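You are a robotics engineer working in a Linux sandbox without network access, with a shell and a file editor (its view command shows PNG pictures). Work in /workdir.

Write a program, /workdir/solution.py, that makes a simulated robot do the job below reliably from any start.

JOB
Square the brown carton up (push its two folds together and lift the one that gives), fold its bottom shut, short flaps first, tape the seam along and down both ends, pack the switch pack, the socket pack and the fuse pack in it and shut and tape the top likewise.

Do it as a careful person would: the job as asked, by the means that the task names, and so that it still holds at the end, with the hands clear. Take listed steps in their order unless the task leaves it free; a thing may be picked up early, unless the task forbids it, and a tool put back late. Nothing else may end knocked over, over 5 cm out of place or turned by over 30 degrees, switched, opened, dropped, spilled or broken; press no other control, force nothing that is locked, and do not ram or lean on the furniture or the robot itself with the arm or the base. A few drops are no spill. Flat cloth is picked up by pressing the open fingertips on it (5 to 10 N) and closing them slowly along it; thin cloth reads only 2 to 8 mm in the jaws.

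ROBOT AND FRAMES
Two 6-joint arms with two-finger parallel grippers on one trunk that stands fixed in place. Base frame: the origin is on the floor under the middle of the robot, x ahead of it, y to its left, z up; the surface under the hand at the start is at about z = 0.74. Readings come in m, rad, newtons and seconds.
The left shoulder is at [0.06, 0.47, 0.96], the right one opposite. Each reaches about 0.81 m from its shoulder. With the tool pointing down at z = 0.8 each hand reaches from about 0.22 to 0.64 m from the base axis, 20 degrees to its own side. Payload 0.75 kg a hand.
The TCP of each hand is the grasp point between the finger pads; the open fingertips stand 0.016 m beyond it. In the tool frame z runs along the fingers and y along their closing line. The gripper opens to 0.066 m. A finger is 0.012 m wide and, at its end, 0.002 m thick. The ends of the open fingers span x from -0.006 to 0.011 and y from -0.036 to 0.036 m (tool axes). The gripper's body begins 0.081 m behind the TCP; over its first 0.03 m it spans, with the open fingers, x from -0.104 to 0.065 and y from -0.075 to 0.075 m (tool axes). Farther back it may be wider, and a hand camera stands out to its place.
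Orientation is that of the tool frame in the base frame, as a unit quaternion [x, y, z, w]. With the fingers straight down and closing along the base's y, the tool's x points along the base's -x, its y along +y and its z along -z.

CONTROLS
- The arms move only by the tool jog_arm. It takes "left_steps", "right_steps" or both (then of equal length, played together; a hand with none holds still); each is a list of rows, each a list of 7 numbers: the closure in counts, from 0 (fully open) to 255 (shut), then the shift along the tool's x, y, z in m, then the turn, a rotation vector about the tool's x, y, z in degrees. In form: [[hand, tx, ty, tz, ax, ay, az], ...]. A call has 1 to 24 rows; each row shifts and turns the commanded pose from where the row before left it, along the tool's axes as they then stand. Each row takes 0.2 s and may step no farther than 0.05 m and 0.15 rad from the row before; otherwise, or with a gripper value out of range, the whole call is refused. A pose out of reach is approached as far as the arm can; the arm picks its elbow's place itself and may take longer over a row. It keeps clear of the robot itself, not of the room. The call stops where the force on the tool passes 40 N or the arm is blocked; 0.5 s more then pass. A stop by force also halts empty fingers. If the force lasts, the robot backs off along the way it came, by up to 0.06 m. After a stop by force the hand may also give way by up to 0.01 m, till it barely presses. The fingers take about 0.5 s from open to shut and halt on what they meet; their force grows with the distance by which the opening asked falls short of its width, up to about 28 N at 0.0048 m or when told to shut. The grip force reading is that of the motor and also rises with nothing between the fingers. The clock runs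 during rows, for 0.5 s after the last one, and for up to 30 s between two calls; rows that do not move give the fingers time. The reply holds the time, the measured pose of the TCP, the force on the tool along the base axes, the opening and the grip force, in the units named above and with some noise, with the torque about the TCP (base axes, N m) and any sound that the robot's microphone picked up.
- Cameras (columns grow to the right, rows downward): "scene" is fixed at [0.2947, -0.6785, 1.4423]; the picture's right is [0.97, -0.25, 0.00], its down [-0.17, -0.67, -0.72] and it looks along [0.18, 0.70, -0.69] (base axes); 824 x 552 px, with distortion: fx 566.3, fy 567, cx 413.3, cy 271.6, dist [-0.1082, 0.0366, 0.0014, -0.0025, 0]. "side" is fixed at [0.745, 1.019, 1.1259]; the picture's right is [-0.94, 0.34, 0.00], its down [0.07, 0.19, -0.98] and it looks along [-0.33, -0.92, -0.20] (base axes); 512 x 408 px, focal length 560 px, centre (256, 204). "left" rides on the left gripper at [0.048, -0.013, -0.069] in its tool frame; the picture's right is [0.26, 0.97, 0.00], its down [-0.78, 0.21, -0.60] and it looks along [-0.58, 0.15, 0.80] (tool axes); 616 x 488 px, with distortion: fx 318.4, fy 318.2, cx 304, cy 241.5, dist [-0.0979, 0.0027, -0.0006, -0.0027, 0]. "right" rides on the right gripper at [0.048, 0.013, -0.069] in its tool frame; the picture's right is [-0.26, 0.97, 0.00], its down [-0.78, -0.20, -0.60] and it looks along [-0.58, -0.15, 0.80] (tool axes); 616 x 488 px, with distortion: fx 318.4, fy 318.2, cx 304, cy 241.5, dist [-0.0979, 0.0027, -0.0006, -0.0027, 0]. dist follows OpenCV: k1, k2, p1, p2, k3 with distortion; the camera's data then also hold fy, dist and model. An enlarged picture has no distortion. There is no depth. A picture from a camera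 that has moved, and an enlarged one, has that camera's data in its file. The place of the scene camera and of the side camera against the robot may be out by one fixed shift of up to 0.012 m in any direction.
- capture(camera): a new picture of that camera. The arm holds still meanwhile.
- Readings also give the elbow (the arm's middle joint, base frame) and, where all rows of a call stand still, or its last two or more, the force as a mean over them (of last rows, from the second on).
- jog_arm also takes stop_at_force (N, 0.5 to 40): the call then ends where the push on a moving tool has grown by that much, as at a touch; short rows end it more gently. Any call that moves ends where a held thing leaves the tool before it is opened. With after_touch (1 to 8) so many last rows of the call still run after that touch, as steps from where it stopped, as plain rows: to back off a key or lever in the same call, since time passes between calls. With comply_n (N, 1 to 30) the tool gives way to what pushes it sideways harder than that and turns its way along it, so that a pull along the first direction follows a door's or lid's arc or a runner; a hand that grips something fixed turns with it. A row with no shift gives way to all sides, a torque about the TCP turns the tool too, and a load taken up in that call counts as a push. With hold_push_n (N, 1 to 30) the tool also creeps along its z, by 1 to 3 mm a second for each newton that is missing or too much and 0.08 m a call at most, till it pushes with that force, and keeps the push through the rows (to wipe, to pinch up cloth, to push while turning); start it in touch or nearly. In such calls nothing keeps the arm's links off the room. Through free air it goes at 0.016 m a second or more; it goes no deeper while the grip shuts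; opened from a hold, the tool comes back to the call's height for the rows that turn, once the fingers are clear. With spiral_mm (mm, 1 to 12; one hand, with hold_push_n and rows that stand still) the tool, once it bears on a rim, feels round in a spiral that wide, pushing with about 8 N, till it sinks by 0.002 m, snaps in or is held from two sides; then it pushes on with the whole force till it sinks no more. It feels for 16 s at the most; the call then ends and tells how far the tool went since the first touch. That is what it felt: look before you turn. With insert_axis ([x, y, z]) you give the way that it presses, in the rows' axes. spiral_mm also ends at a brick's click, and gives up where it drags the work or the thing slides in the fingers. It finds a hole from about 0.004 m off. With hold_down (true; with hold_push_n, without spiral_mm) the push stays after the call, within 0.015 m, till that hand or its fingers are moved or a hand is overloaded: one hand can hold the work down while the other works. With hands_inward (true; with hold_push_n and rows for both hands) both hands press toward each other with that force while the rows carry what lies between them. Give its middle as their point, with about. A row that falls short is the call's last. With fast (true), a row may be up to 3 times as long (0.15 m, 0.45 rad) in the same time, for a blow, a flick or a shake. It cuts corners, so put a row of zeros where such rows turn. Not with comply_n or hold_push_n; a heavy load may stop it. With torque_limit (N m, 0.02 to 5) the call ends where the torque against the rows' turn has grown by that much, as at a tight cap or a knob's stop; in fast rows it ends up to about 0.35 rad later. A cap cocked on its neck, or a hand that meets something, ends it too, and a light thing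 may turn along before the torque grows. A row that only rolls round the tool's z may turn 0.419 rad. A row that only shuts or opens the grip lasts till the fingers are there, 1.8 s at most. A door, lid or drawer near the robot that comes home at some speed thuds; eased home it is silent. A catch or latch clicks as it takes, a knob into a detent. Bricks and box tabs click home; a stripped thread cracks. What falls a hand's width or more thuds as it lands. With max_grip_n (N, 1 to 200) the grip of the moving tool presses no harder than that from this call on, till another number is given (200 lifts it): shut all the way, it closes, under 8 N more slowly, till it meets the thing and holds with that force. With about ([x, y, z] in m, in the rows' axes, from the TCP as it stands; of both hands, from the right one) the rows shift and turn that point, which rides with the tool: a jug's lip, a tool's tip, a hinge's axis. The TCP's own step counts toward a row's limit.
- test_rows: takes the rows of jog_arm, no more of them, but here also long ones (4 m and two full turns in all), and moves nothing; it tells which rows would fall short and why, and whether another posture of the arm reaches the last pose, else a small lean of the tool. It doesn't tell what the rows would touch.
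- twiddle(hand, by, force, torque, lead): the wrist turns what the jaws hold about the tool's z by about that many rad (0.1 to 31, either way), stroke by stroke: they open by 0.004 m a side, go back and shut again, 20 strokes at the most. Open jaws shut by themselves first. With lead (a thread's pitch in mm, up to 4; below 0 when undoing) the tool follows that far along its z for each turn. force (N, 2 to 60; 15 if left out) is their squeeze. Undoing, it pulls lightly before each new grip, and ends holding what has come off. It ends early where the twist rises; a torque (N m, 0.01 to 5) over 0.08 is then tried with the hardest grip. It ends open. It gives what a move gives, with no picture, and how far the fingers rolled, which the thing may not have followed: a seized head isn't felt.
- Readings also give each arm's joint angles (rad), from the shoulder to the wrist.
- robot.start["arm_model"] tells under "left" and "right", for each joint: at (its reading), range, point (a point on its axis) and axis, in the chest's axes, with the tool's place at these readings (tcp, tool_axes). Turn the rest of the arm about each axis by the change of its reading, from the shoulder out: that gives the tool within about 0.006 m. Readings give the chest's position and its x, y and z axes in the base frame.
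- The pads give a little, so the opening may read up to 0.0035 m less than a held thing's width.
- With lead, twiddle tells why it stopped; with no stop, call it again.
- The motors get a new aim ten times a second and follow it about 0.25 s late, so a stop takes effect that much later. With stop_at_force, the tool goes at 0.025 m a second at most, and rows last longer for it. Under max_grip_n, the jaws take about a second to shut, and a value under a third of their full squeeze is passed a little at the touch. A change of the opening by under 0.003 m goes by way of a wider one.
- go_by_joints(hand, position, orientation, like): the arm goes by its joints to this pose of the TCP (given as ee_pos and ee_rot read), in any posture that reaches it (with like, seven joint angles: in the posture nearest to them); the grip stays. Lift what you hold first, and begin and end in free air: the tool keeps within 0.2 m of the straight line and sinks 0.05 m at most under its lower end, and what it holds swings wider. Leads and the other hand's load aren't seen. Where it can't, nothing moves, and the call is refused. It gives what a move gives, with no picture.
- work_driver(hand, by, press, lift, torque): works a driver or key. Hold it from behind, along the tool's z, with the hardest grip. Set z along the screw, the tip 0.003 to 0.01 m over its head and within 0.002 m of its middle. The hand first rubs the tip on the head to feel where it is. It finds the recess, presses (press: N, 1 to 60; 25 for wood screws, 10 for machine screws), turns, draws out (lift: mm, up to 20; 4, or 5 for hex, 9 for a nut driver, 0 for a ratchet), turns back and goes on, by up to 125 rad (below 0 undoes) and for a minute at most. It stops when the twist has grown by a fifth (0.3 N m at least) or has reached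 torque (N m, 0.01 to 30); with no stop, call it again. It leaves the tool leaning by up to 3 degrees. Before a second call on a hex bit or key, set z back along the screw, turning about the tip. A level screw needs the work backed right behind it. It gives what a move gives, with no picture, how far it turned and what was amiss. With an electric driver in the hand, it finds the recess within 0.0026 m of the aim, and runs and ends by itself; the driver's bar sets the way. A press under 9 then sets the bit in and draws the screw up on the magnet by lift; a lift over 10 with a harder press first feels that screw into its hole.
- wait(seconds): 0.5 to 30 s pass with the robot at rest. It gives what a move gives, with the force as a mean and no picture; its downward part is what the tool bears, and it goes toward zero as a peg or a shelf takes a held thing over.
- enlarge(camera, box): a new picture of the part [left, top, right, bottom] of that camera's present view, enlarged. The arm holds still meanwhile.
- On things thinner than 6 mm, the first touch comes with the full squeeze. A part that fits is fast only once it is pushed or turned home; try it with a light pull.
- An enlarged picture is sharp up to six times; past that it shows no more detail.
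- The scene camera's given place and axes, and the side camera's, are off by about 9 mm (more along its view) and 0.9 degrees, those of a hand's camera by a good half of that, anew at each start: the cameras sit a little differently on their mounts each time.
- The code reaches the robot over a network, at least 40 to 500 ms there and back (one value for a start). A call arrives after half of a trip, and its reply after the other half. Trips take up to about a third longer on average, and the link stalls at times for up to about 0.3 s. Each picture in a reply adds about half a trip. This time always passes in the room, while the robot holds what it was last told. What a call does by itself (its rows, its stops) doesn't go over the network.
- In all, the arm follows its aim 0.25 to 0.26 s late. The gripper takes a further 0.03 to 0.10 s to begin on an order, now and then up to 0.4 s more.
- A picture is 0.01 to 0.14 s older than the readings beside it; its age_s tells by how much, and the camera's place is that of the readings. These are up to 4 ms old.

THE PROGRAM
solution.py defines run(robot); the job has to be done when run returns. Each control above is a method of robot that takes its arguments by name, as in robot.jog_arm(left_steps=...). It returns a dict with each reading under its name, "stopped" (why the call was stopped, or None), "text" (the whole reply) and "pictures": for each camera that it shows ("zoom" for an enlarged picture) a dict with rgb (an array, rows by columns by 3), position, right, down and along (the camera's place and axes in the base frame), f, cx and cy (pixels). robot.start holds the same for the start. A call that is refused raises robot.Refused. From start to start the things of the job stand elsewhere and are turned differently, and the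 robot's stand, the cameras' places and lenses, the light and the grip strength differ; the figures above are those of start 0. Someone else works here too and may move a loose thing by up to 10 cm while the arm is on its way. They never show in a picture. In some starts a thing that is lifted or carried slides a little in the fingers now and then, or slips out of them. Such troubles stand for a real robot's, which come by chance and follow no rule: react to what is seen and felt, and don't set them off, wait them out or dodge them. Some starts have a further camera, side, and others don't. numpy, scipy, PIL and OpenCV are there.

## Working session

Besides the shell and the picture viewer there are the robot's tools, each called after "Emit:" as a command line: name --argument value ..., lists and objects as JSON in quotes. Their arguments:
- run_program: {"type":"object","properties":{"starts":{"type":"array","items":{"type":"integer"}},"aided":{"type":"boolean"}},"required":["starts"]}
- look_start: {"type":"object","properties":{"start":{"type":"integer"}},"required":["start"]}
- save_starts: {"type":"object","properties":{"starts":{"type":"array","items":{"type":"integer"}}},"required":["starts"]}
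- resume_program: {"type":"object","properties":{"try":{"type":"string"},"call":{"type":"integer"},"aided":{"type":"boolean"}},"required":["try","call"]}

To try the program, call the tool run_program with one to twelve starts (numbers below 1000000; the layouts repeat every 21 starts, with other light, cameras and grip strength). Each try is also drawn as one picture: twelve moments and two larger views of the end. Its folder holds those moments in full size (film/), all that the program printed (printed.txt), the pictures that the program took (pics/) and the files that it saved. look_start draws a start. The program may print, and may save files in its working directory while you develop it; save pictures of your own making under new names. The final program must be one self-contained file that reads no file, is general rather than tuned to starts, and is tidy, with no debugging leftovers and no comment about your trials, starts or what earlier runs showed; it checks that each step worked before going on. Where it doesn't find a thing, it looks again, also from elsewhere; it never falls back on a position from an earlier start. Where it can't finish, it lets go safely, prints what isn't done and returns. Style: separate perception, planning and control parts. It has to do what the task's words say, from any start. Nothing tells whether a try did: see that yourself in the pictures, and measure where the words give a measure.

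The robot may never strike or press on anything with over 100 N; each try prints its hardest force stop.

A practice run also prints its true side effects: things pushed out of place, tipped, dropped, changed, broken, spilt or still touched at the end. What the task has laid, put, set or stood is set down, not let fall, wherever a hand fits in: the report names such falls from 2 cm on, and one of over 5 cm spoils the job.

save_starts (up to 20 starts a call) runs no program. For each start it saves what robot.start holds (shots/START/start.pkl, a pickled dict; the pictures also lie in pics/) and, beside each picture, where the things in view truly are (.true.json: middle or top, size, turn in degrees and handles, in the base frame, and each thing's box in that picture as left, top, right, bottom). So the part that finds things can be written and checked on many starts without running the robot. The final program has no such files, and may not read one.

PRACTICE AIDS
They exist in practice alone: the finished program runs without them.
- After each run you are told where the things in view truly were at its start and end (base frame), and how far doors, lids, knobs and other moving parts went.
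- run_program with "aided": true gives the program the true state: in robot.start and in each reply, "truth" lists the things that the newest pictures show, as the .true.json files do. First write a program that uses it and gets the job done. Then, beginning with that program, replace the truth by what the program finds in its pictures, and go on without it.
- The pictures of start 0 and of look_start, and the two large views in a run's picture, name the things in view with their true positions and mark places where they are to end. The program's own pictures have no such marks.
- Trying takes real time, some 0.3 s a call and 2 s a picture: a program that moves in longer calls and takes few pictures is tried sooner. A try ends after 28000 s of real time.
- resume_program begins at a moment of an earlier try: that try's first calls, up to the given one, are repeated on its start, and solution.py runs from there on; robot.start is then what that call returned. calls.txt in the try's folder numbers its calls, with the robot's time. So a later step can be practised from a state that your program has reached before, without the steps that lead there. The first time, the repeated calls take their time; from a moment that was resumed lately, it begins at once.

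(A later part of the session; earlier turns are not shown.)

View /workdir/v/a.png

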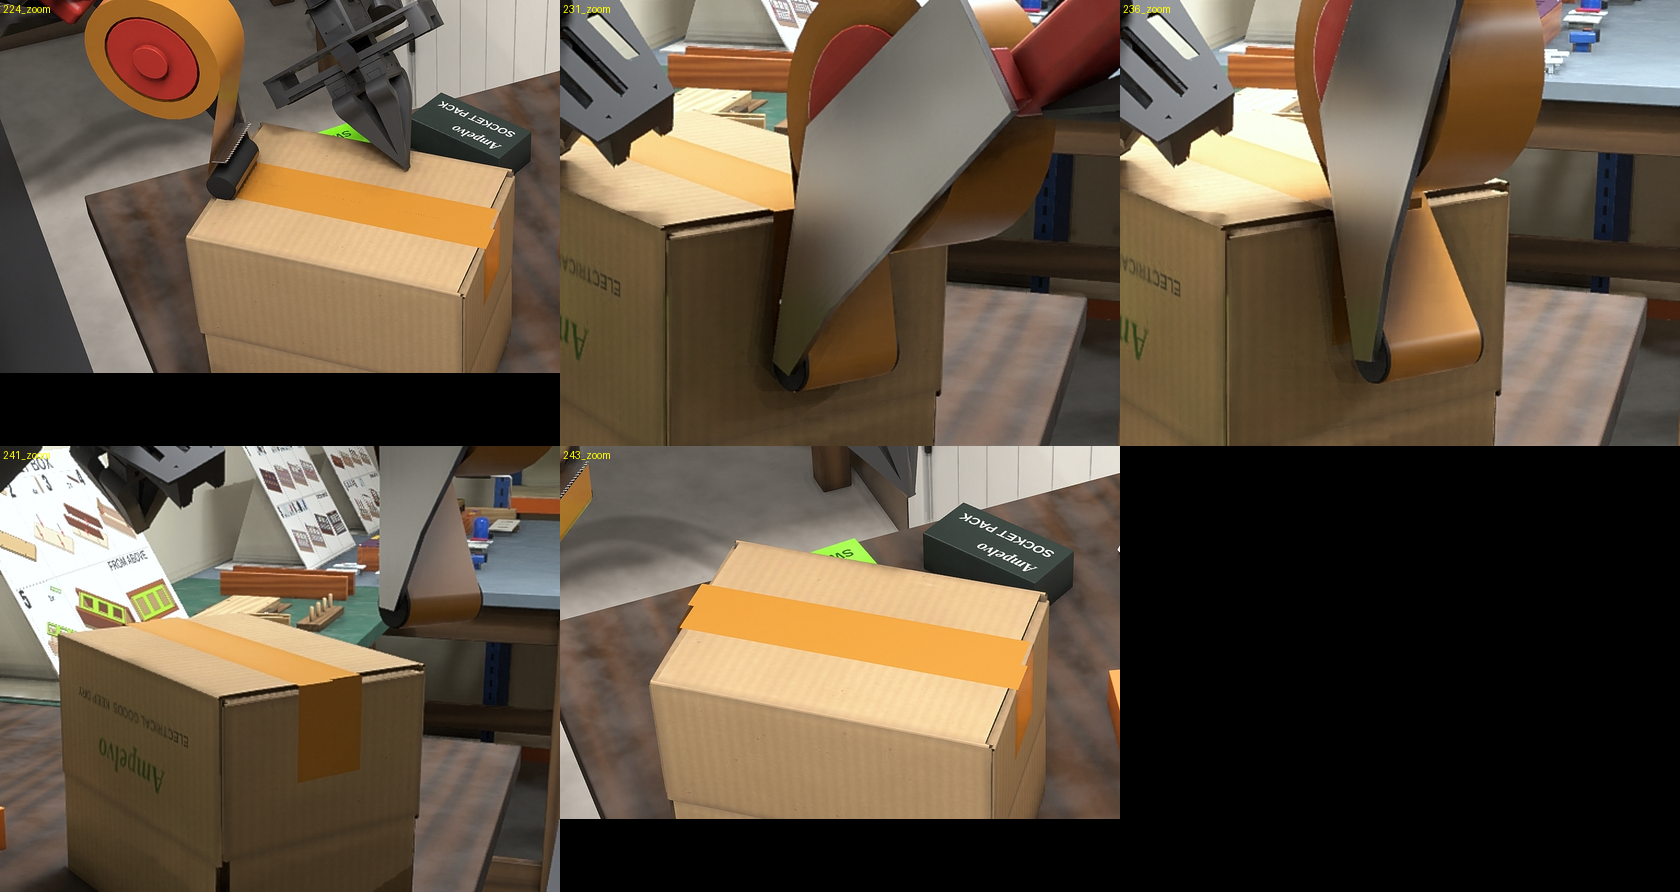

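```bash
cd /workdir; wc dev/*.py | tail -60
```

```text
   13    48   779 dev/an1.py
   15    48   723 dev/an2.py
   10    52   815 dev/an3.py
   29   112  1834 dev/calba.py
   30    93  1916 dev/calba2.py
   57   191  3749 dev/calfit.py
   30   116  2117 dev/calmod.py
   16    48  1105 dev/e1.py
   30    59  1417 dev/e10.py
   17    49  1199 dev/e11.py
   12    42   684 dev/e12.py
   16    54   964 dev/e13.py
   28    76  1412 dev/e14.py
   15    46   845 dev/e15.py
   13    36   771 dev/e16.py
   18    51  1082 dev/e17.py
   22    46   894 dev/e18.py
   20    98  1510 dev/e19.py
   27    79  1791 dev/e2.py
   16    66  1046 dev/e20.py
   19    80  1148 dev/e21.py
   21    79  1213 dev/e22.py
   27   111  1702 dev/e23.py
   19    71  1140 dev/e24.py
   16    67  1096 dev/e25.py
   12    44   714 dev/e26.py
   15    65   866 dev/e27.py
   30   125  1700 dev/e28.py
   25   100  1421 dev/e29.py
   21    54  1133 dev/e3.py
   17    59  1165 dev/e30.py
   27    76  1802 dev/e31.py
   19    70  1436 dev/e32.py
   22    76  1613 dev/e33.py
   24    82  1759 dev/e34.py
   24    82  1698 dev/e35.py
   28    91  2070 dev/e36.py
   21    55  1038 dev/e4.py
   31    92  2215 dev/e5.py
   24    72  1660 dev/e6.py
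   14    34   801 dev/e7.py
   18    42  1017 dev/e8.py
   23    69  1133 dev/e9.py
   13    32   707 dev/gunview.py
   10    47   504 dev/lay.py
  250   936 13657 dev/lib.py
   16    72   976 dev/mont.py
   14    43   772 dev/s1.py
   12    35   643 dev/t1.py
    6    16   243 dev/t2.py
   11    42   689 dev/tab.py
   13    36   765 dev/vis.py
 1276  4365 77149 total
```

```bash
cd /workdir; cat dev/lib.py
```

```text
import numpy as np, math, pickle
from scipy.spatial.transform import Rotation as Rot
np.set_printoptions(precision=4, suppress=True, linewidth=160)
A=lambda *v: np.array(v[0] if len(v)==1 else v, float)
def rx(d): return Rot.from_euler('x',d,degrees=True).as_matrix()
def ry(d): return Rot.from_euler('y',d,degrees=True).as_matrix()
def rz(d): return Rot.from_euler('z',d,degrees=True).as_matrix()
DOWN=np.diag([-1.,1.,-1.])
def unit(v): v=A(v); return v/np.linalg.norm(v)
def frame(z,y):
    z=unit(z); y=A(y); y=unit(y-z*(y@z)); return np.column_stack([np.cross(y,z),y,z])
def rotvec(R): return Rot.from_matrix(R).as_rotvec()
def expm(v): return Rot.from_rotvec(v).as_matrix()
H=('left','right')
LAG=A(.0045,.011,.009,.003,.003,.005)
SAG=A(0,-.0026,-.003,-.014,-.014,0)
OFFS={'left':np.radians([1.8,.25,.05,-5.3,.72,2.7]),'right':np.radians([-.95,.15,-.05,2.52,1.5,-.2])}
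LOAD={h:(0,np.zeros(3)) for h in H}
def wrap(q): return (q+math.pi)%(2*math.pi)-math.pi
def solve(h,p,R,flip):
    q=ik(h,p,R,flip)
    return None if q is None else wrap(q-OFFS[h])
def inlim(q,m=.02): return bool(((q>LIM[:,0]+m)&(q<LIM[:,1]-m)).all())
def near(h,p,R,q0):
    best=None
    for f in (False,True):
        q=solve(h,p,R,f)
        if q is None: return None
        c=np.abs(q-q0).sum()
        if best is None or c<best[0]: best=(c,q,inlim(q))
    return best[1:] 
def tfk(h,q): return fk(h,q+OFFS[h])[:2]
class Rig:
    def __init__(s,robot):
        s.r=robot; s.last=robot.start; s.truth={}; s.note(robot.start)
        s.cmd={}; s.aim={}; s.q={}; s.sgn={h:np.zeros(6) for h in H}
        for h in H: s.sync(h); s.cmd[h]=fk(h,s.q[h]+SAG*gravity(h,s.q[h]))[:2]
        s.grip={h:255 if s.last[h+'_finger_force']>10 else int(round(255*(1-min(1,s.last[h+'_grip_width']/0.066)))) for h in H}
        s.n=0; s.known=set()
    def read(s,h): return A(s.last[h+'_ee_pos']),Rot.from_quat(s.last[h+'_ee_rot']).as_matrix()
    def meas(s,h):
        q=joints(s.last,h); k=ik(h,*s.read(h),q[4]<0)
        return k if k is not None and np.abs(k-q).max()<.015 else q
    def sync(s,h):
        s.cmd[h]=s.read(h); s.q[h]=s.meas(h); s.aim[h]=s.pose(h); s.sgn[h]=np.zeros(6)
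    def note(s,r):
        if 'left_ee_pos' in r: s.last=r
        t=r.get('truth')
        if t:
            for x in (t['things'] if isinstance(t,dict) else t): s.truth[x['name'].replace('brown carton ','')]=x
    def pose(s,h): return tfk(h,s.meas(h))
    def force(s,h): return A(s.last[h+'_contact_force'])
    def path(s,way,step=0.03,turn=0.12,hold=0,free=False,**kw):
        aims={h:[] for h in way}
        cur={h:s.aim[h]+(s.grip[h],) for h in way}
        for k in range(len(next(iter(way.values())))):
            n=1; tg={}
            for h in way:
                w=way[h][k]; p0,R0,g0=cur[h]
                p=p0 if w[0] is None else A(w[0]); R=R0 if len(w)<2 or w[1] is None else w[1]; g=g0 if len(w)<3 or w[2] is None else w[2]
                tg[h]=(p,R,g)
                n=max(n,math.ceil(np.linalg.norm(p-p0)/step-1e-9),math.ceil(np.linalg.norm(rotvec(R0.T@R))/turn-1e-9))
            for h in way:
                p0,R0,g0=cur[h]; p,R,g=tg[h]; rv=rotvec(R0.T@R)
                for i in range(1,n+1): aims[h].append((p0+(p-p0)*i/n,R0@expm(rv*i/n),g))
                cur[h]=tg[h]
        Q={}
        for h in way:
            q0=s.q[h]; Q[h]=[]; warned=False
            for p,R,g in aims[h]:
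                qa=near(h,p,R,q0)
                if qa is None or not qa[1] or np.abs(qa[0]-q0).max()>1.2:
                    if not warned: print('  UNREACH',h,p,None if qa is None else np.round(np.degrees(qa[0])),np.round(np.degrees(q0)))
                    warned=True
                else: q0=qa[0]
                Q[h].append((q0,g))
        return s.play(Q,hold,free,**kw)
    def play(s,Q,hold=0,free=False,**kw):
        rows={}; cmds={}; sg={}
        for h in Q:
            Q[h]+=[Q[h][-1]]*hold
            q0=s.q[h]; sn=s.sgn[h].copy(); pc,Rc=s.cmd[h]; rows[h]=[]; cmds[h]=[]; sg[h]=[]
            for q,g in Q[h]:
                sn=np.clip(sn+(q-q0)/.0007,-1,1); q0=q
                p1,R1=fk(h,q+LAG*sn+SAG*gravity(h,q))[:2]
                d=Rc.T@(p1-pc); v=rotvec(Rc.T@R1); d*=min(1,.049/max(1e-9,np.linalg.norm(d))); v*=min(1,.149/max(1e-9,np.linalg.norm(v)))
                rows[h].append([int(g)]+list(map(float,d))+list(map(float,np.degrees(v))))
                pc,Rc=pc+Rc@d,Rc@expm(v); cmds[h].append((pc,Rc)); sg[h].append(sn)
        N=len(next(iter(rows.values())))
        for a in range(0,N,24):
            r=s.r.jog_arm(**{h+'_steps':rows[h][a:a+24] for h in Q},**kw); s.note(r); s.n+=1
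            i=min(N,a+24)-1
            for h in Q:
                s.cmd[h]=cmds[h][i]; s.q[h],s.grip[h]=Q[h][i]; s.aim[h]=tfk(h,s.q[h]); s.sgn[h]=sg[h][i]
            if r['stopped']:
                print('  STOP',r['stopped'])
                for h in H: s.sync(h)
                return r
        for h in Q:
            if ('hold_push_n' in kw and 'hands_inward' not in kw) or 'comply_n' in kw: s.sync(h)
            if free: s.settle(h)
        return r
    def settle(s,h,tol=.004):
        e=s.pose(h)[0]-s.aim[h][0]; er=np.linalg.norm(rotvec(s.pose(h)[1].T@s.aim[h][1]))
        if np.linalg.norm(e)>tol or er>.025 or h not in s.known:
            s.known.add(h)
            q=s.q[h]; p,R=fk(h,q+SAG*gravity(h,q)+LAG*np.clip((q-s.meas(h))/.003,-1,1))[:2]
            try: r=s.r.go_by_joints(hand=h,position=list(map(float,p)),orientation=list(map(float,Rot.from_matrix(R).as_quat())),like=list(map(float,np.insert(q,2,0))))
            except s.r.Refused as x: print('  refused',x); s.sync(h); return
            s.note(r); s.n+=1; s.cmd[h]=(p,R); print('  settle',h,np.round(e*1000),np.round((s.pose(h)[0]-s.aim[h][0])*1000))
    def jline(s,tg,**kw):
        """tg: {hand:(q,grip)}"""
        n=1
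        for h,(q,g) in tg.items():
            L=[fk(h,s.q[h]+(q-s.q[h])*k/20) for k in range(21)]
            n=max(n,math.ceil(20*max(max(np.linalg.norm(a[0]-b[0])/.04,np.linalg.norm(rotvec(a[1].T@b[1]))/.125) for a,b in zip(L,L[1:]))),math.ceil(np.abs(q-s.q[h]).max()/.15))
        return s.play({h:[(s.q[h]+(q-s.q[h])*(i+1)/n,s.grip[h] if g is None else g) for i in range(n)] for h,(q,g) in tg.items()},**kw)
    def jmove(s,h,p,R,flip=False,g=None,**kw):
        q1=solve(h,p,R,flip); q0=s.q[h]
        if not inlim(q1): print('  LIMIT',h,np.round(np.degrees(q1)))
        if q1[4]*q0[4]<0:
            m=(q0+q1)/2; m[4]=np.sign(q0[4])*.25; s.jline({h:(m.copy(),g)}); m[4]*=-1; s.jline({h:(m,g)})
        s.jline({h:(q1,g)},**kw)
        if np.abs(joints(s.last,h)-q1).max()>.2: print('  posture',joints(s.last,h),q1)
    def gun(s):
        t=s.truth['red tape gun']; return f"gun c{t['centre']} h{t.get('handles')} yaw{t.get('yaw')} tilt{t['tilt']}"
    def go(s,h,p=None,R=None,g=None,**kw): return s.path({h:[(p,R,g)]},**kw)
    def both(s,l,r,**kw): return s.path({'left':[l],'right':[r]},**kw)
    def show(s,h,tag=''):
        p,R=s.pose(h); pc,Rc=s.aim[h]
        print(f"[{s.n}] {tag} {h[0]} p{p} e{np.round((p-pc)*1000,1)} er{np.round(np.degrees(rotvec(R@Rc.T)),1)} F{s.force(h)} w{s.last[h+'_grip_width']} g{s.last[h+'_finger_force']}")
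    def cap(s,c):
        r=s.r.capture(camera=c); s.note(r); s.n+=1; return r['pictures'][c]
    def zoom(s,c,box):
        r=s.r.enlarge(camera=c,box=[int(b) for b in box]); s.note(r); s.n+=1; return r['pictures']['zoom']
    def zoom_at(s,c,P,half):
        cam=s.r.start['pictures'][c] if c in s.r.start.get('pictures',{}) else s.cap(c)
        d=A(P)-cam['position']; z=d@cam['along']; u=cam['cx']+cam['f']*(d@cam['right'])/z; v=cam['cy']+cam['f']*(d@cam['down'])/z
        hh,ww=cam['rgb'].shape[:2]; a=half*cam['f']/z; b=a*hh/ww
        return s.zoom(c,[max(0,u-a),max(0,v-b),min(ww,u+a),min(hh,v+b)])
    def angles(s):
        return ' '.join(f"{''.join(w[0] for w in k.split())}={v['now']:.0f}" for k,v in sorted(s.truth.items()) if 'now' in v and k not in('back wall','left wall') and abs(v['now'])>.6)
    def carton(s):
        t=s.truth['brown carton']; return f"c{t['centre']} yaw{t.get('yaw')} tilt{t['tilt']} "+s.angles()
LIM=np.array([[-3.054,3.054],[-1.815,1.2217],[0.035,3.107],[-3.054,3.054],[-1.8326,2.199],[-3.054,3.054]])
L1=math.hypot(.3,.06); OFF=math.atan2(.06,.3); L2=0.3; L3=0.2
def shoulder(h): return A(0.06,0.47 if h=='left' else -0.47,0.96)
def _r(ax,a):
    c,s=math.cos(a),math.sin(a)
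    return np.array([[c,-s,0],[s,c,0],[0,0,1]] if ax=='z' else [[c,0,s],[0,1,0],[-s,0,c]])
def gravity(h,q):
    sg=-1 if h=='left' else 1; s=shoulder(h); ax=[];pt=[]
    R=_r('z',sg*q[0]); ax+=[sg*Z,R[:,1]]; pt+=[s,s]
    e=s+R@_r('y',q[1]+OFF)@A(0,0,L1); ax.append(R[:,1]); pt.append(e)
    R=R@_r('y',q[1]+q[2]); w=e+R@A(0,0,L2); ax.append(sg*R[:,2]); pt.append(w)
    R=R@_r('z',sg*q[3]); ax.append(R[:,1]); pt.append(w)
    R=R@_r('y',q[4]); ax.append(sg*R[:,2]); pt.append(w); R=R@_r('z',sg*q[5])
    ms=[(1,.8,s+.68*(e-s)),(2,.32,e+.35*(w-e)),(3,.41,e+.85*(w-e)),(4,.12,w+.04*R[:,2]),(5,.6,w+.1*R[:,2]-.01*R[:,0]),(5,LOAD[h][0],w+R@LOAD[h][1])]
    return A([sum(-9.81*m*((c-pt[j])[1]*ax[j][0]-(c-pt[j])[0]*ax[j][1]) for k,m,c in ms if k>=j) for j in range(6)])
def fk(h,q):
    az=-q[0] if h=='left' else q[0]
    R=_r('z',az); e=shoulder(h)+R@_r('y',q[1]+OFF)@A(0,0,L1)
    R=R@_r('y',q[1]+q[2]); w=e+R@A(0,0,L2)
    sg=-1 if h=='left' else 1
    R=R@_r('z',sg*q[3])@_r('y',q[4])@_r('z',sg*q[5])
    return w+R[:,2]*L3,R,e,w
def ik(h,p,R,flip=False):
    w=A(p)-R[:,2]*L3-shoulder(h); az=math.atan2(w[1],w[0]); r=math.hypot(w[0],w[1]); d=np.linalg.norm(w)
    c=(d*d-L1*L1-L2*L2)/(2*L1*L2)
    if abs(c)>1: return None
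    b=math.acos(c); a=math.atan2(r,w[2])-math.atan2(L2*math.sin(b),L1+L2*c)
    M=(_r('z',az)@_r('y',a+b)).T@R
    q5=math.acos(np.clip(M[2,2],-1,1)); q4=math.atan2(M[1,2],M[0,2]); q6=math.atan2(M[2,1],-M[2,0])
    if flip: q5=-q5; q4=(q4+2*math.pi)%(2*math.pi)-math.pi; q6=(q6+2*math.pi)%(2*math.pi)-math.pi
    sg=-1 if h=='left' else 1
    return A(sg*az,a-OFF,b+OFF,sg*q4,q5,sg*q6)
def joints(r,h): return np.delete(A(r[h+'_joint angles']),2)
Z=A(0,0,1)
def cs(d): return math.cos(math.radians(d)),math.sin(math.radians(d))
def boxpose(g):
    """centre of the walls and axes (u, h: bottom->top, w: front->back)"""
    T=g.truth; P=lambda k:A(T[k]['pivot'])
    h=unit(-A(T['right wall']['axis'])); u=-A(T['front bottom flap']['axis']); u=unit(u-h*(u@h)); w=np.cross(u,h)
    co,si=cs(T['right wall']['now'])
    return A(T['brown carton']['centre'])+.075*(co*u+si*w),np.column_stack([u,h,w])
def plan_ok(h,poses,q0,verbose=True):
    out=[]
    for p,R in poses:
        qa=near(h,p,R,q0)
        if qa is None: out.append(None); print('  none',h,p); continue
        q0=qa[0]; out.append(qa)
        if verbose: print('  ',h[0],np.round(np.degrees(q0)),qa[1])
    return out
def part(g,name):
    t=g.truth[name]; return A(t['pivot']),unit(t['axis']),t['now']
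def status(g,tag=''):
    c,b=boxpose(g); print(g.n,tag,'C',np.round(c,3),'az%.0f'%np.degrees(math.atan2(b[1,0],b[0,0])),'h',np.round(b[:2,1],2),g.angles(),np.round(g.force('left')),np.round(g.force('right')))
def inward(g,name):
    P,ax,now=part(g,name); n=unit(np.cross(ax,Z)); return P,n
def lean(*vs):
    return unit(-Z+sum(A(v)*math.tan(math.radians(a)) for v,a in vs))
def within(h,P,R,far=.578):
    """lean the tool about its fingertip P towards the shoulder until the wrist is within reach"""
    for _ in range(90):
        d=shoulder(h)-P
        if np.linalg.norm(d+.216*R[:,2])<=far: break
        R=expm(unit(np.cross(-R[:,2],d))*.01)@R
    return R
def tipat(P,R): return P-R@A(.002,0,.016)
def counts(g): return int(round(255*(1-min(1,g/.066))))
def flap_pose(P,n,R0,th,lam,gap,r):
    ax=np.cross(Z,n); M=expm(ax*math.radians(lam)); F=expm(ax*math.radians(th)); R=M@R0
    tipo=P+F@(r*Z-.0035*n)
    return tipo+M@n*max(gap,.0035)/2-R@A(.002,0,.016),R,(255 if gap==0 else counts(gap))

def clamp(h,sy,C,B,t1,t2,gap,op=.066):
    u,hh,w=B.T; n=u if h=='left' else -u
    R=frame(n,sy*w); R=expm(np.cross(n,-w)*math.radians(t1))@expm(np.cross(n,-Z)*math.radians(t2))@R
    return C-n*gap+op/2*w-R@A(.002,sy*op/2,.016),R,counts(op)
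def errs(g): return [np.round((g.pose(h)[0]-g.aim[h][0])*1000) for h in H]
def dense(poses,turn=.1,step=.03):
    o=[poses[0][:2]]
    for a,b in zip(poses,poses[1:]):
        rv=rotvec(a[1].T@b[1]); n=max(1,math.ceil(np.linalg.norm(rv)/turn),math.ceil(np.linalg.norm(b[0]-a[0])/step))
        o+=[(a[0]+(b[0]-a[0])*i/n,a[1]@expm(rv*i/n)) for i in range(1,n+1)]
    return o
def margin(h,poses,flip):
    q=solve(h,*poses[0][:2],flip); m=1; Q=[]
    if q is None: return -9,Q
    for p,R in dense(poses):
        qa=near(h,p,R,q)
        if qa is None: return -5,Q
        m=min(m,(qa[0]-LIM[:,0]).min(),(LIM[:,1]-qa[0]).min(),.6-np.abs(qa[0]-q).max(),.4); q=qa[0]; Q.append(q)
    return m,Q
def choose(h,variants,q0):
    o=[]
    for k,poses in variants.items():
        for f in (False,True):
            m,Q=margin(h,poses,f); o.append((m-(.02*np.abs(Q[0]-q0).sum() if Q else 0),m,k,f))
    o.sort(key=lambda x:-x[0]); print('  choose',h,[(round(x[1],2),x[2],x[3]) for x in o[:3]]); return o[0][2:]
def approach(g,h,pose,flip,via=1.08):
    p,R=g.aim[h]
    g.jmove(h,pose[0],pose[1],flip,g=pose[2] if len(pose)>2 else None,free=True)

TG=ry(-46)@DOWN@rz(180); ROLLER=A(.188,-.033,-.003)
def gunframe(g):
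    t=g.truth['red tape gun']; c=A(t['centre']); d=unit(c-A(t['handles'][0])); p,R=g.pose('right')
    gy=-R[:,1]; gz=unit(np.cross(d,gy)); G=np.column_stack([d,np.cross(gz,d),gz])@rz(-11.5)
    ro=c+G@A(.141,-.05,0)
    return ro,G,'t%.0f ty%.0f'%(np.degrees(math.atan2(R[:,2]@G[:,0],-R[:,2]@G[:,2])),np.degrees(G[:,0]@R[:,1]))
```

```bash
cd /workdir; for f in e6 e7 e20 e22 e28 e25 e29; do echo "#### $f"; cat dev/$f.py; done
```

```text
#### e6
def run(robot):
    g=Rig(robot)
    def tool(inward,tilt,sgn):
        co,si=cs(tilt); return frame(-Z*co+inward*si,sgn*inward)
    def tip(P,R): return P-R@A(0.002,0,0.016)
    W=lambda: g.truth['right wall']['now']
    tl=tr=30; hl=0.002; hr=0.007
    t=g.truth['brown carton']; c=A(t['centre']); c[2]=0.74; u=rz(t['yaw'])@A(1,0,0)
    Lf=c-0.11*u; Rf=c+0.26*u; gr=255; K=c+0.11*u
    RL=tool(u,tl,-1); RR=tool(-u,tr,1)
    g.both((tip(Lf-0.02*u+0.04*Z,RL),RL,gr),(tip(Rf+0.02*u+0.04*Z,RR),RR,gr),free=True)
    g.both((tip(Lf-0.02*u+0.02*Z,RL),RL,gr),(tip(Rf+0.02*u+0.02*Z,RR),RR,gr),free=True); g.show('left'); g.show('right')
    g.both((tip(Lf-0.02*u-0.008*Z,RL),RL),(tip(Rf+0.02*u-0.008*Z,RR),RR),step=0.006)
    dl,dr=[(g.pose(h)[0]-g.aim[h][0])*Z-0.008*Z for h in H]
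    z0={h:g.pose(h)[0][2] for h in H}
    dl=dl+hl*Z; dr=dr+hr*Z
    for k,(a,th,tl) in enumerate(((-.012,2,30),(0.004,2,30),(0.012,2,30),(0.02,4,30),(0.026,6,30),(0.028,9,30),(0.028,13,30),(.024,18,30),(.02,25,33),(.015,35,37),(.012,50,42),(.01,70,47),(.01,90,50),(.01,105,55),(.01,90,55),(.01,75,55),(.01,60,55),(.0,45,55),(-.02,30,55))):
        co,si=cs(th); P=K+0.15*co*u+(0.15*si-0.0052)*Z; d=unit(Lf-P); RL=tool(u,tl,-1)
        g.both((tip(Lf+a*u+dl,RL),RL),(tip(P+a*d+dr,RR),RR),step=0.006)
        print(th,g.carton(),g.force('left'),g.force('right'),[np.round((g.pose(h)[0]-g.aim[h][0])*1000) for h in H])
        if th in (25,70,105): g.zoom_at('side',c+0.05*Z,0.25)
        if g.last['stopped']: break
    g.both((tip(Lf-0.04*u+.02*Z,RL),RL),(tip(Rf+0.03*u+0.12*Z,RR),RR)); print(g.carton())
    robot.wait(seconds=10);g.zoom_at('side',c+0.05*Z,0.25); print(g.carton())
#### e7
def run(robot):
    g=Rig(robot); print(g.carton())
    t=g.truth['brown carton']; c=A(t['centre']); c[2]=0.74; u=rz(t['yaw'])@A(1,0,0); v=np.cross(Z,u)
    pl,RL=g.pose('left'); pr,RR=g.pose('right')
    g.both((pl,RL),(pr-0.01*Z-0.006*u,RR),step=.005); print(g.carton())
    g.both((pl-0.04*u,RL),(pr-0.02*Z-0.012*u,RR),step=.008); print(g.carton())
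    g.path({'left':[(pl-0.08*u+0.01*Z,RL),(pl-0.12*u+0.15*Z,RL)]}); print(g.carton())
    for k in range(5):
        g.go('right',pr-(0.04+0.02*k)*Z-0.012*u,step=.005); print(g.carton(),g.force('right'))
    g.zoom_at('side',c+0.05*Z,0.25)
    for k in range(5):
        g.go('right',pr-(0.09-0.035*k)*Z-0.012*u,step=.005); print(g.carton(),g.force('right'))
    g.note(robot.wait(seconds=20)); print(g.carton())
    g.zoom_at('side',c+0.05*Z,0.25)
#### e20
def run(robot):
    g=Rig(robot); g.cap('scene'); status(g)
    C,B=boxpose(g); u=B[:,0]; C0=C; C=C+.01*Z
    C1=A(.38,-.09,C[2]+.11); Bs=[expm(-u*math.radians(f))@B for f in (30,60,90)]
    B2=rz(-45-np.degrees(math.atan2(u[1],u[0])))@Bs[-1]; C2=A(.38,-.09,.74+.126); G=.1135
    K=[[(C+.14*Z,B,20,0,.16)],[(C,B,20,0,.13)],[(C,B,20,0,G)],[(C+.04*Z,B,15,0,G),(C1,B,0,0,G)],[(C1,b,0,0,G) for b in Bs],[(C2+.04*Z,B2,0,30,G)],[(C2-.002*Z,B2,0,30,G)],[(C2,B2,0,30,.135)],[(C2+.12*Z,B2,0,35,.14)]]
    SY={}
    for h in H:
        SY[h],f=choose(h,{sy:[clamp(h,sy,*k) for ks in K for k in ks] for sy in(1,-1)},g.q[h])
        approach(g,h,clamp(h,SY[h],*K[0][0]),f)
    def go(keys,**kw):
        g.path({h:[clamp(h,SY[h],*k) for k in keys] for h in H},**kw); status(g); print('    ',errs(g))
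    hi=dict(hands_inward=True,hold_push_n=3)
    go(K[1],free=True); go(K[2],step=.008); go(K[2],hold=8,**hi)
    go(K[3],**hi); go(K[4],**hi); go(K[5],**hi); go(K[6],step=.008,**hi); go(K[7],step=.01); go(K[8],free=True)
    g.zoom_at('scene',C+.05*Z,.28)
#### e22
def run(robot):
    g=Rig(robot); g.cap('scene'); status(g)
    C,B=boxpose(g); u=B[:,0]; w=B[:,2]
    print(g.truth['left bottom flap'],g.truth['right bottom flap'],g.truth['front bottom flap'])
    PN={}
    for h in H:
        P,ax,now=part(g,h+' bottom flap'); PN[h]=P
    mid=(PN['left']+PN['right'])/2; d=unit((PN['right']-PN['left'])*A(1,1,0))
    def pose(h,sy,th,r,tilt,gr=255,off=.0035+.002):
        n=d if h=='left' else -d; co,si=cs(tilt); R=frame(-Z*co+n*si,sy*n)
        c,s=cs(th); tip=PN[h]+r*(c*Z+s*n)+off*(s*Z-c*n)
        return tipat(tip,R),R,gr
    K=[[(0,.12,25,255,.03)],[(0,.055,25,255,.02)],[(0,.055,25)],[(15,.055,25)],[(30,.055,25)],[(45,.055,25)],[(60,.055,22)],[(75,.055,18)],[(90,.055,15)],[(105,.055,12)],[(120,.055,10)],[(90,.055,15)],[(60,.055,22)],[(20,.1,25)]]
    SY={}
    for h in H:
        SY[h],f=choose(h,{sy:[pose(h,sy,*k) for ks in K for k in ks] for sy in(1,-1)},g.q[h])
        approach(g,h,pose(h,SY[h],*K[0][0]),f)
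    for i,ks in enumerate(K[1:]):
        g.path({h:[pose(h,SY[h],*k) for k in ks] for h in H},step=.01,free=i==0); status(g,ks[-1][0]); print('    ',errs(g))
        if i in(1,5,9): g.zoom_at('scene',C+.05*Z,.22)
    g.zoom_at('scene',C+.05*Z,.22)
#### e28
def pair(g,names,Rf,K,tag,pics=()):
    C,B=boxpose(g); u=B[:,0]
    PN={h:part(g,n)[0] for h,n in zip(H,names)}
    d=unit((PN['right']-PN['left'])*A(1,1,0))
    def pose(h,sy,th,r,tilt,gr=255,off=.0035):
        n=d if h=='left' else -d
        R=frame(Rf(h,n,u,tilt),sy*n)
        c,s=cs(th); tip=PN[h]+r*(c*Z+s*n)+off*(s*Z-c*n)
        R=within(h,tip,R); return tipat(tip,R),R,gr
    SY={}
    for h in H:
        SY[h],f=choose(h,{sy:[pose(h,sy,*k) for ks in K for k in ks] for sy in(1,-1)},g.q[h])
        approach(g,h,pose(h,SY[h],*K[0][0]),f)
    for i,ks in enumerate(K[1:]):
        g.path({h:[pose(h,SY[h],*k) for k in ks] for h in H},step=.01); status(g,tag+str(ks[-1][0]))
        if tag=='S' and i==0: g.note(g.r.wait(seconds=8)); status(g,'held')
        if i in pics: g.zoom_at('scene',C+.05*Z,.22)
        if tag=='L' and i==1 and min(g.truth[n]['now'] for n in names)<12: 
            g.path({h:[pose(h,SY[h],*k) for k in K[0]] for h in H},step=.02); return False
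    return True
def short(g,mx):
    return pair(g,('left bottom flap','right bottom flap'),lambda h,n,u,t:lean((n,t)),[[(10,.14,25)],[(60,.055,22),(90,.055,15),(120,.055,10),(mx,.055,5)],[(120,.055,10),(90,.055,15),(60,.055,22),(10,.14,25)]],'S')
def long(g):
    return pair(g,('back bottom flap','front bottom flap'),lambda h,n,u,t:lean((n,t)) if h=='right' else lean((n,t-25),(u,38)),
      [[(0,.12,30,255,.025)],[(0,.055,30,255,.02)],[(0,.055,30),(30,.055,30)],[(45,.052,32)],[(60,.05,35)],[(75,.045,38)],[(90,.045,40)],[(100,.045,40)],[(60,.05,35),(20,.1,30)]],'L',(6,7))
def run(robot):
    g=Rig(robot); g.cap('scene'); status(g)
    for mx in (138,144,150,158):
        short(g,mx)
        if long(g): break
#### e25
def run(robot):
    g=Rig(robot); g.cap('scene'); status(g)
    for k in ('left bottom flap','front bottom flap','left wall','back wall','brown carton'): print(k,g.truth[k].get('size'))
    g.go('left',g.aim['left'][0]+A(-.05,.15,0),free=True)
    h='right'
    for name in ('right','left'):
        C,B=boxpose(g); u=B[:,0]; n=u if name=='left' else -u
        P=part(g,name+' bottom flap')[0]
        def pose(sy,gap,depth,out=.005):
            R=frame(-Z,sy*n); return tipat(P+n*(gap/2-out)-depth*Z,R),R,counts(gap)
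        K=[[(.045,-.09)],[(.045,-.04)],[(.045,0)],[(.045,.02)],[(.045,.04)],[(.03,.04)],[(.022,.04)],[(.016,.04)],[(.012,.04)],[(.045,.04)],[(.045,0),(.045,-.09)]]
        sy,f=choose(h,{sy:[pose(sy,*k) for ks in K for k in ks] for sy in(1,-1)},g.q[h])
        approach(g,h,pose(sy,*K[0][0]),f)
        for i,ks in enumerate(K[1:]):
            g.path({h:[pose(sy,*k) for k in ks]},step=.012,free=i==0,hold=2,max_grip_n=15); status(g,ks[-1]); print('    ',errs(g)[1],g.last['right_grip_width'],g.last['right_finger_force'])
            if i==7: g.zoom_at('scene',C+.05*Z,.22)
#### e29
def run(robot):
    g=Rig(robot); g.cap('scene'); status(g)
    names=('back bottom flap','front bottom flap')
    C,B=boxpose(g); u=B[:,0]
    PN={h:part(g,n)[0] for h,n in zip(H,names)}
    d=unit((PN['right']-PN['left'])*A(1,1,0)); bias={h:np.zeros(3) for h in H}
    def pose(h,sy,th,r,t,gr=255,off=.0035):
        n=d if h=='left' else -d
        R=frame(lean((n,t)) if h=='right' else lean((n,t-25),(u,38)),sy*n)
        c,s=cs(th); tip=PN[h]+r*(c*Z+s*n)+off*(s*Z-c*n)
        R=within(h,tip,R); return tipat(tip,R)+bias[h],R,gr
    K=[[(0,.12,30,255,.025)],[(0,.058,30,255,.02)],[(0,.058,30)],[(12,.058,30)],[(25,.058,30)],[(40,.056,32)],[(55,.054,35)],[(70,.05,38)],[(82,.048,40)],[(92,.048,40)]]
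    SY={}
    for h in H:
        SY[h],f=choose(h,{sy:[pose(h,sy,*k) for ks in K for k in ks] for sy in(1,-1)},g.q[h])
        approach(g,h,pose(h,SY[h],*K[0][0]),f)
    for i,ks in enumerate(K[1:]):
        g.path({h:[pose(h,SY[h],*k) for k in ks] for h in H},step=.01); status(g,ks[-1][0])
        for h in H:
            e=g.aim[h][0]-g.pose(h)[0]; bias[h]=e*min(1,.025/np.linalg.norm(e))*.8
        print('    ',errs(g))
    g.zoom_at('scene',C+.05*Z,.22);g.zoom_at('side',C+.05*Z,.22); g.note(robot.wait(seconds=6)); status(g)
    bias={h:np.zeros(3) for h in H}
    g.path({h:[pose(h,SY[h],*k) for k in [(60,.06,35),(20,.1,30),(10,.14,30)]] for h in H},step=.02); status(g)
    g.zoom_at('scene',C+.05*Z,.22)
```

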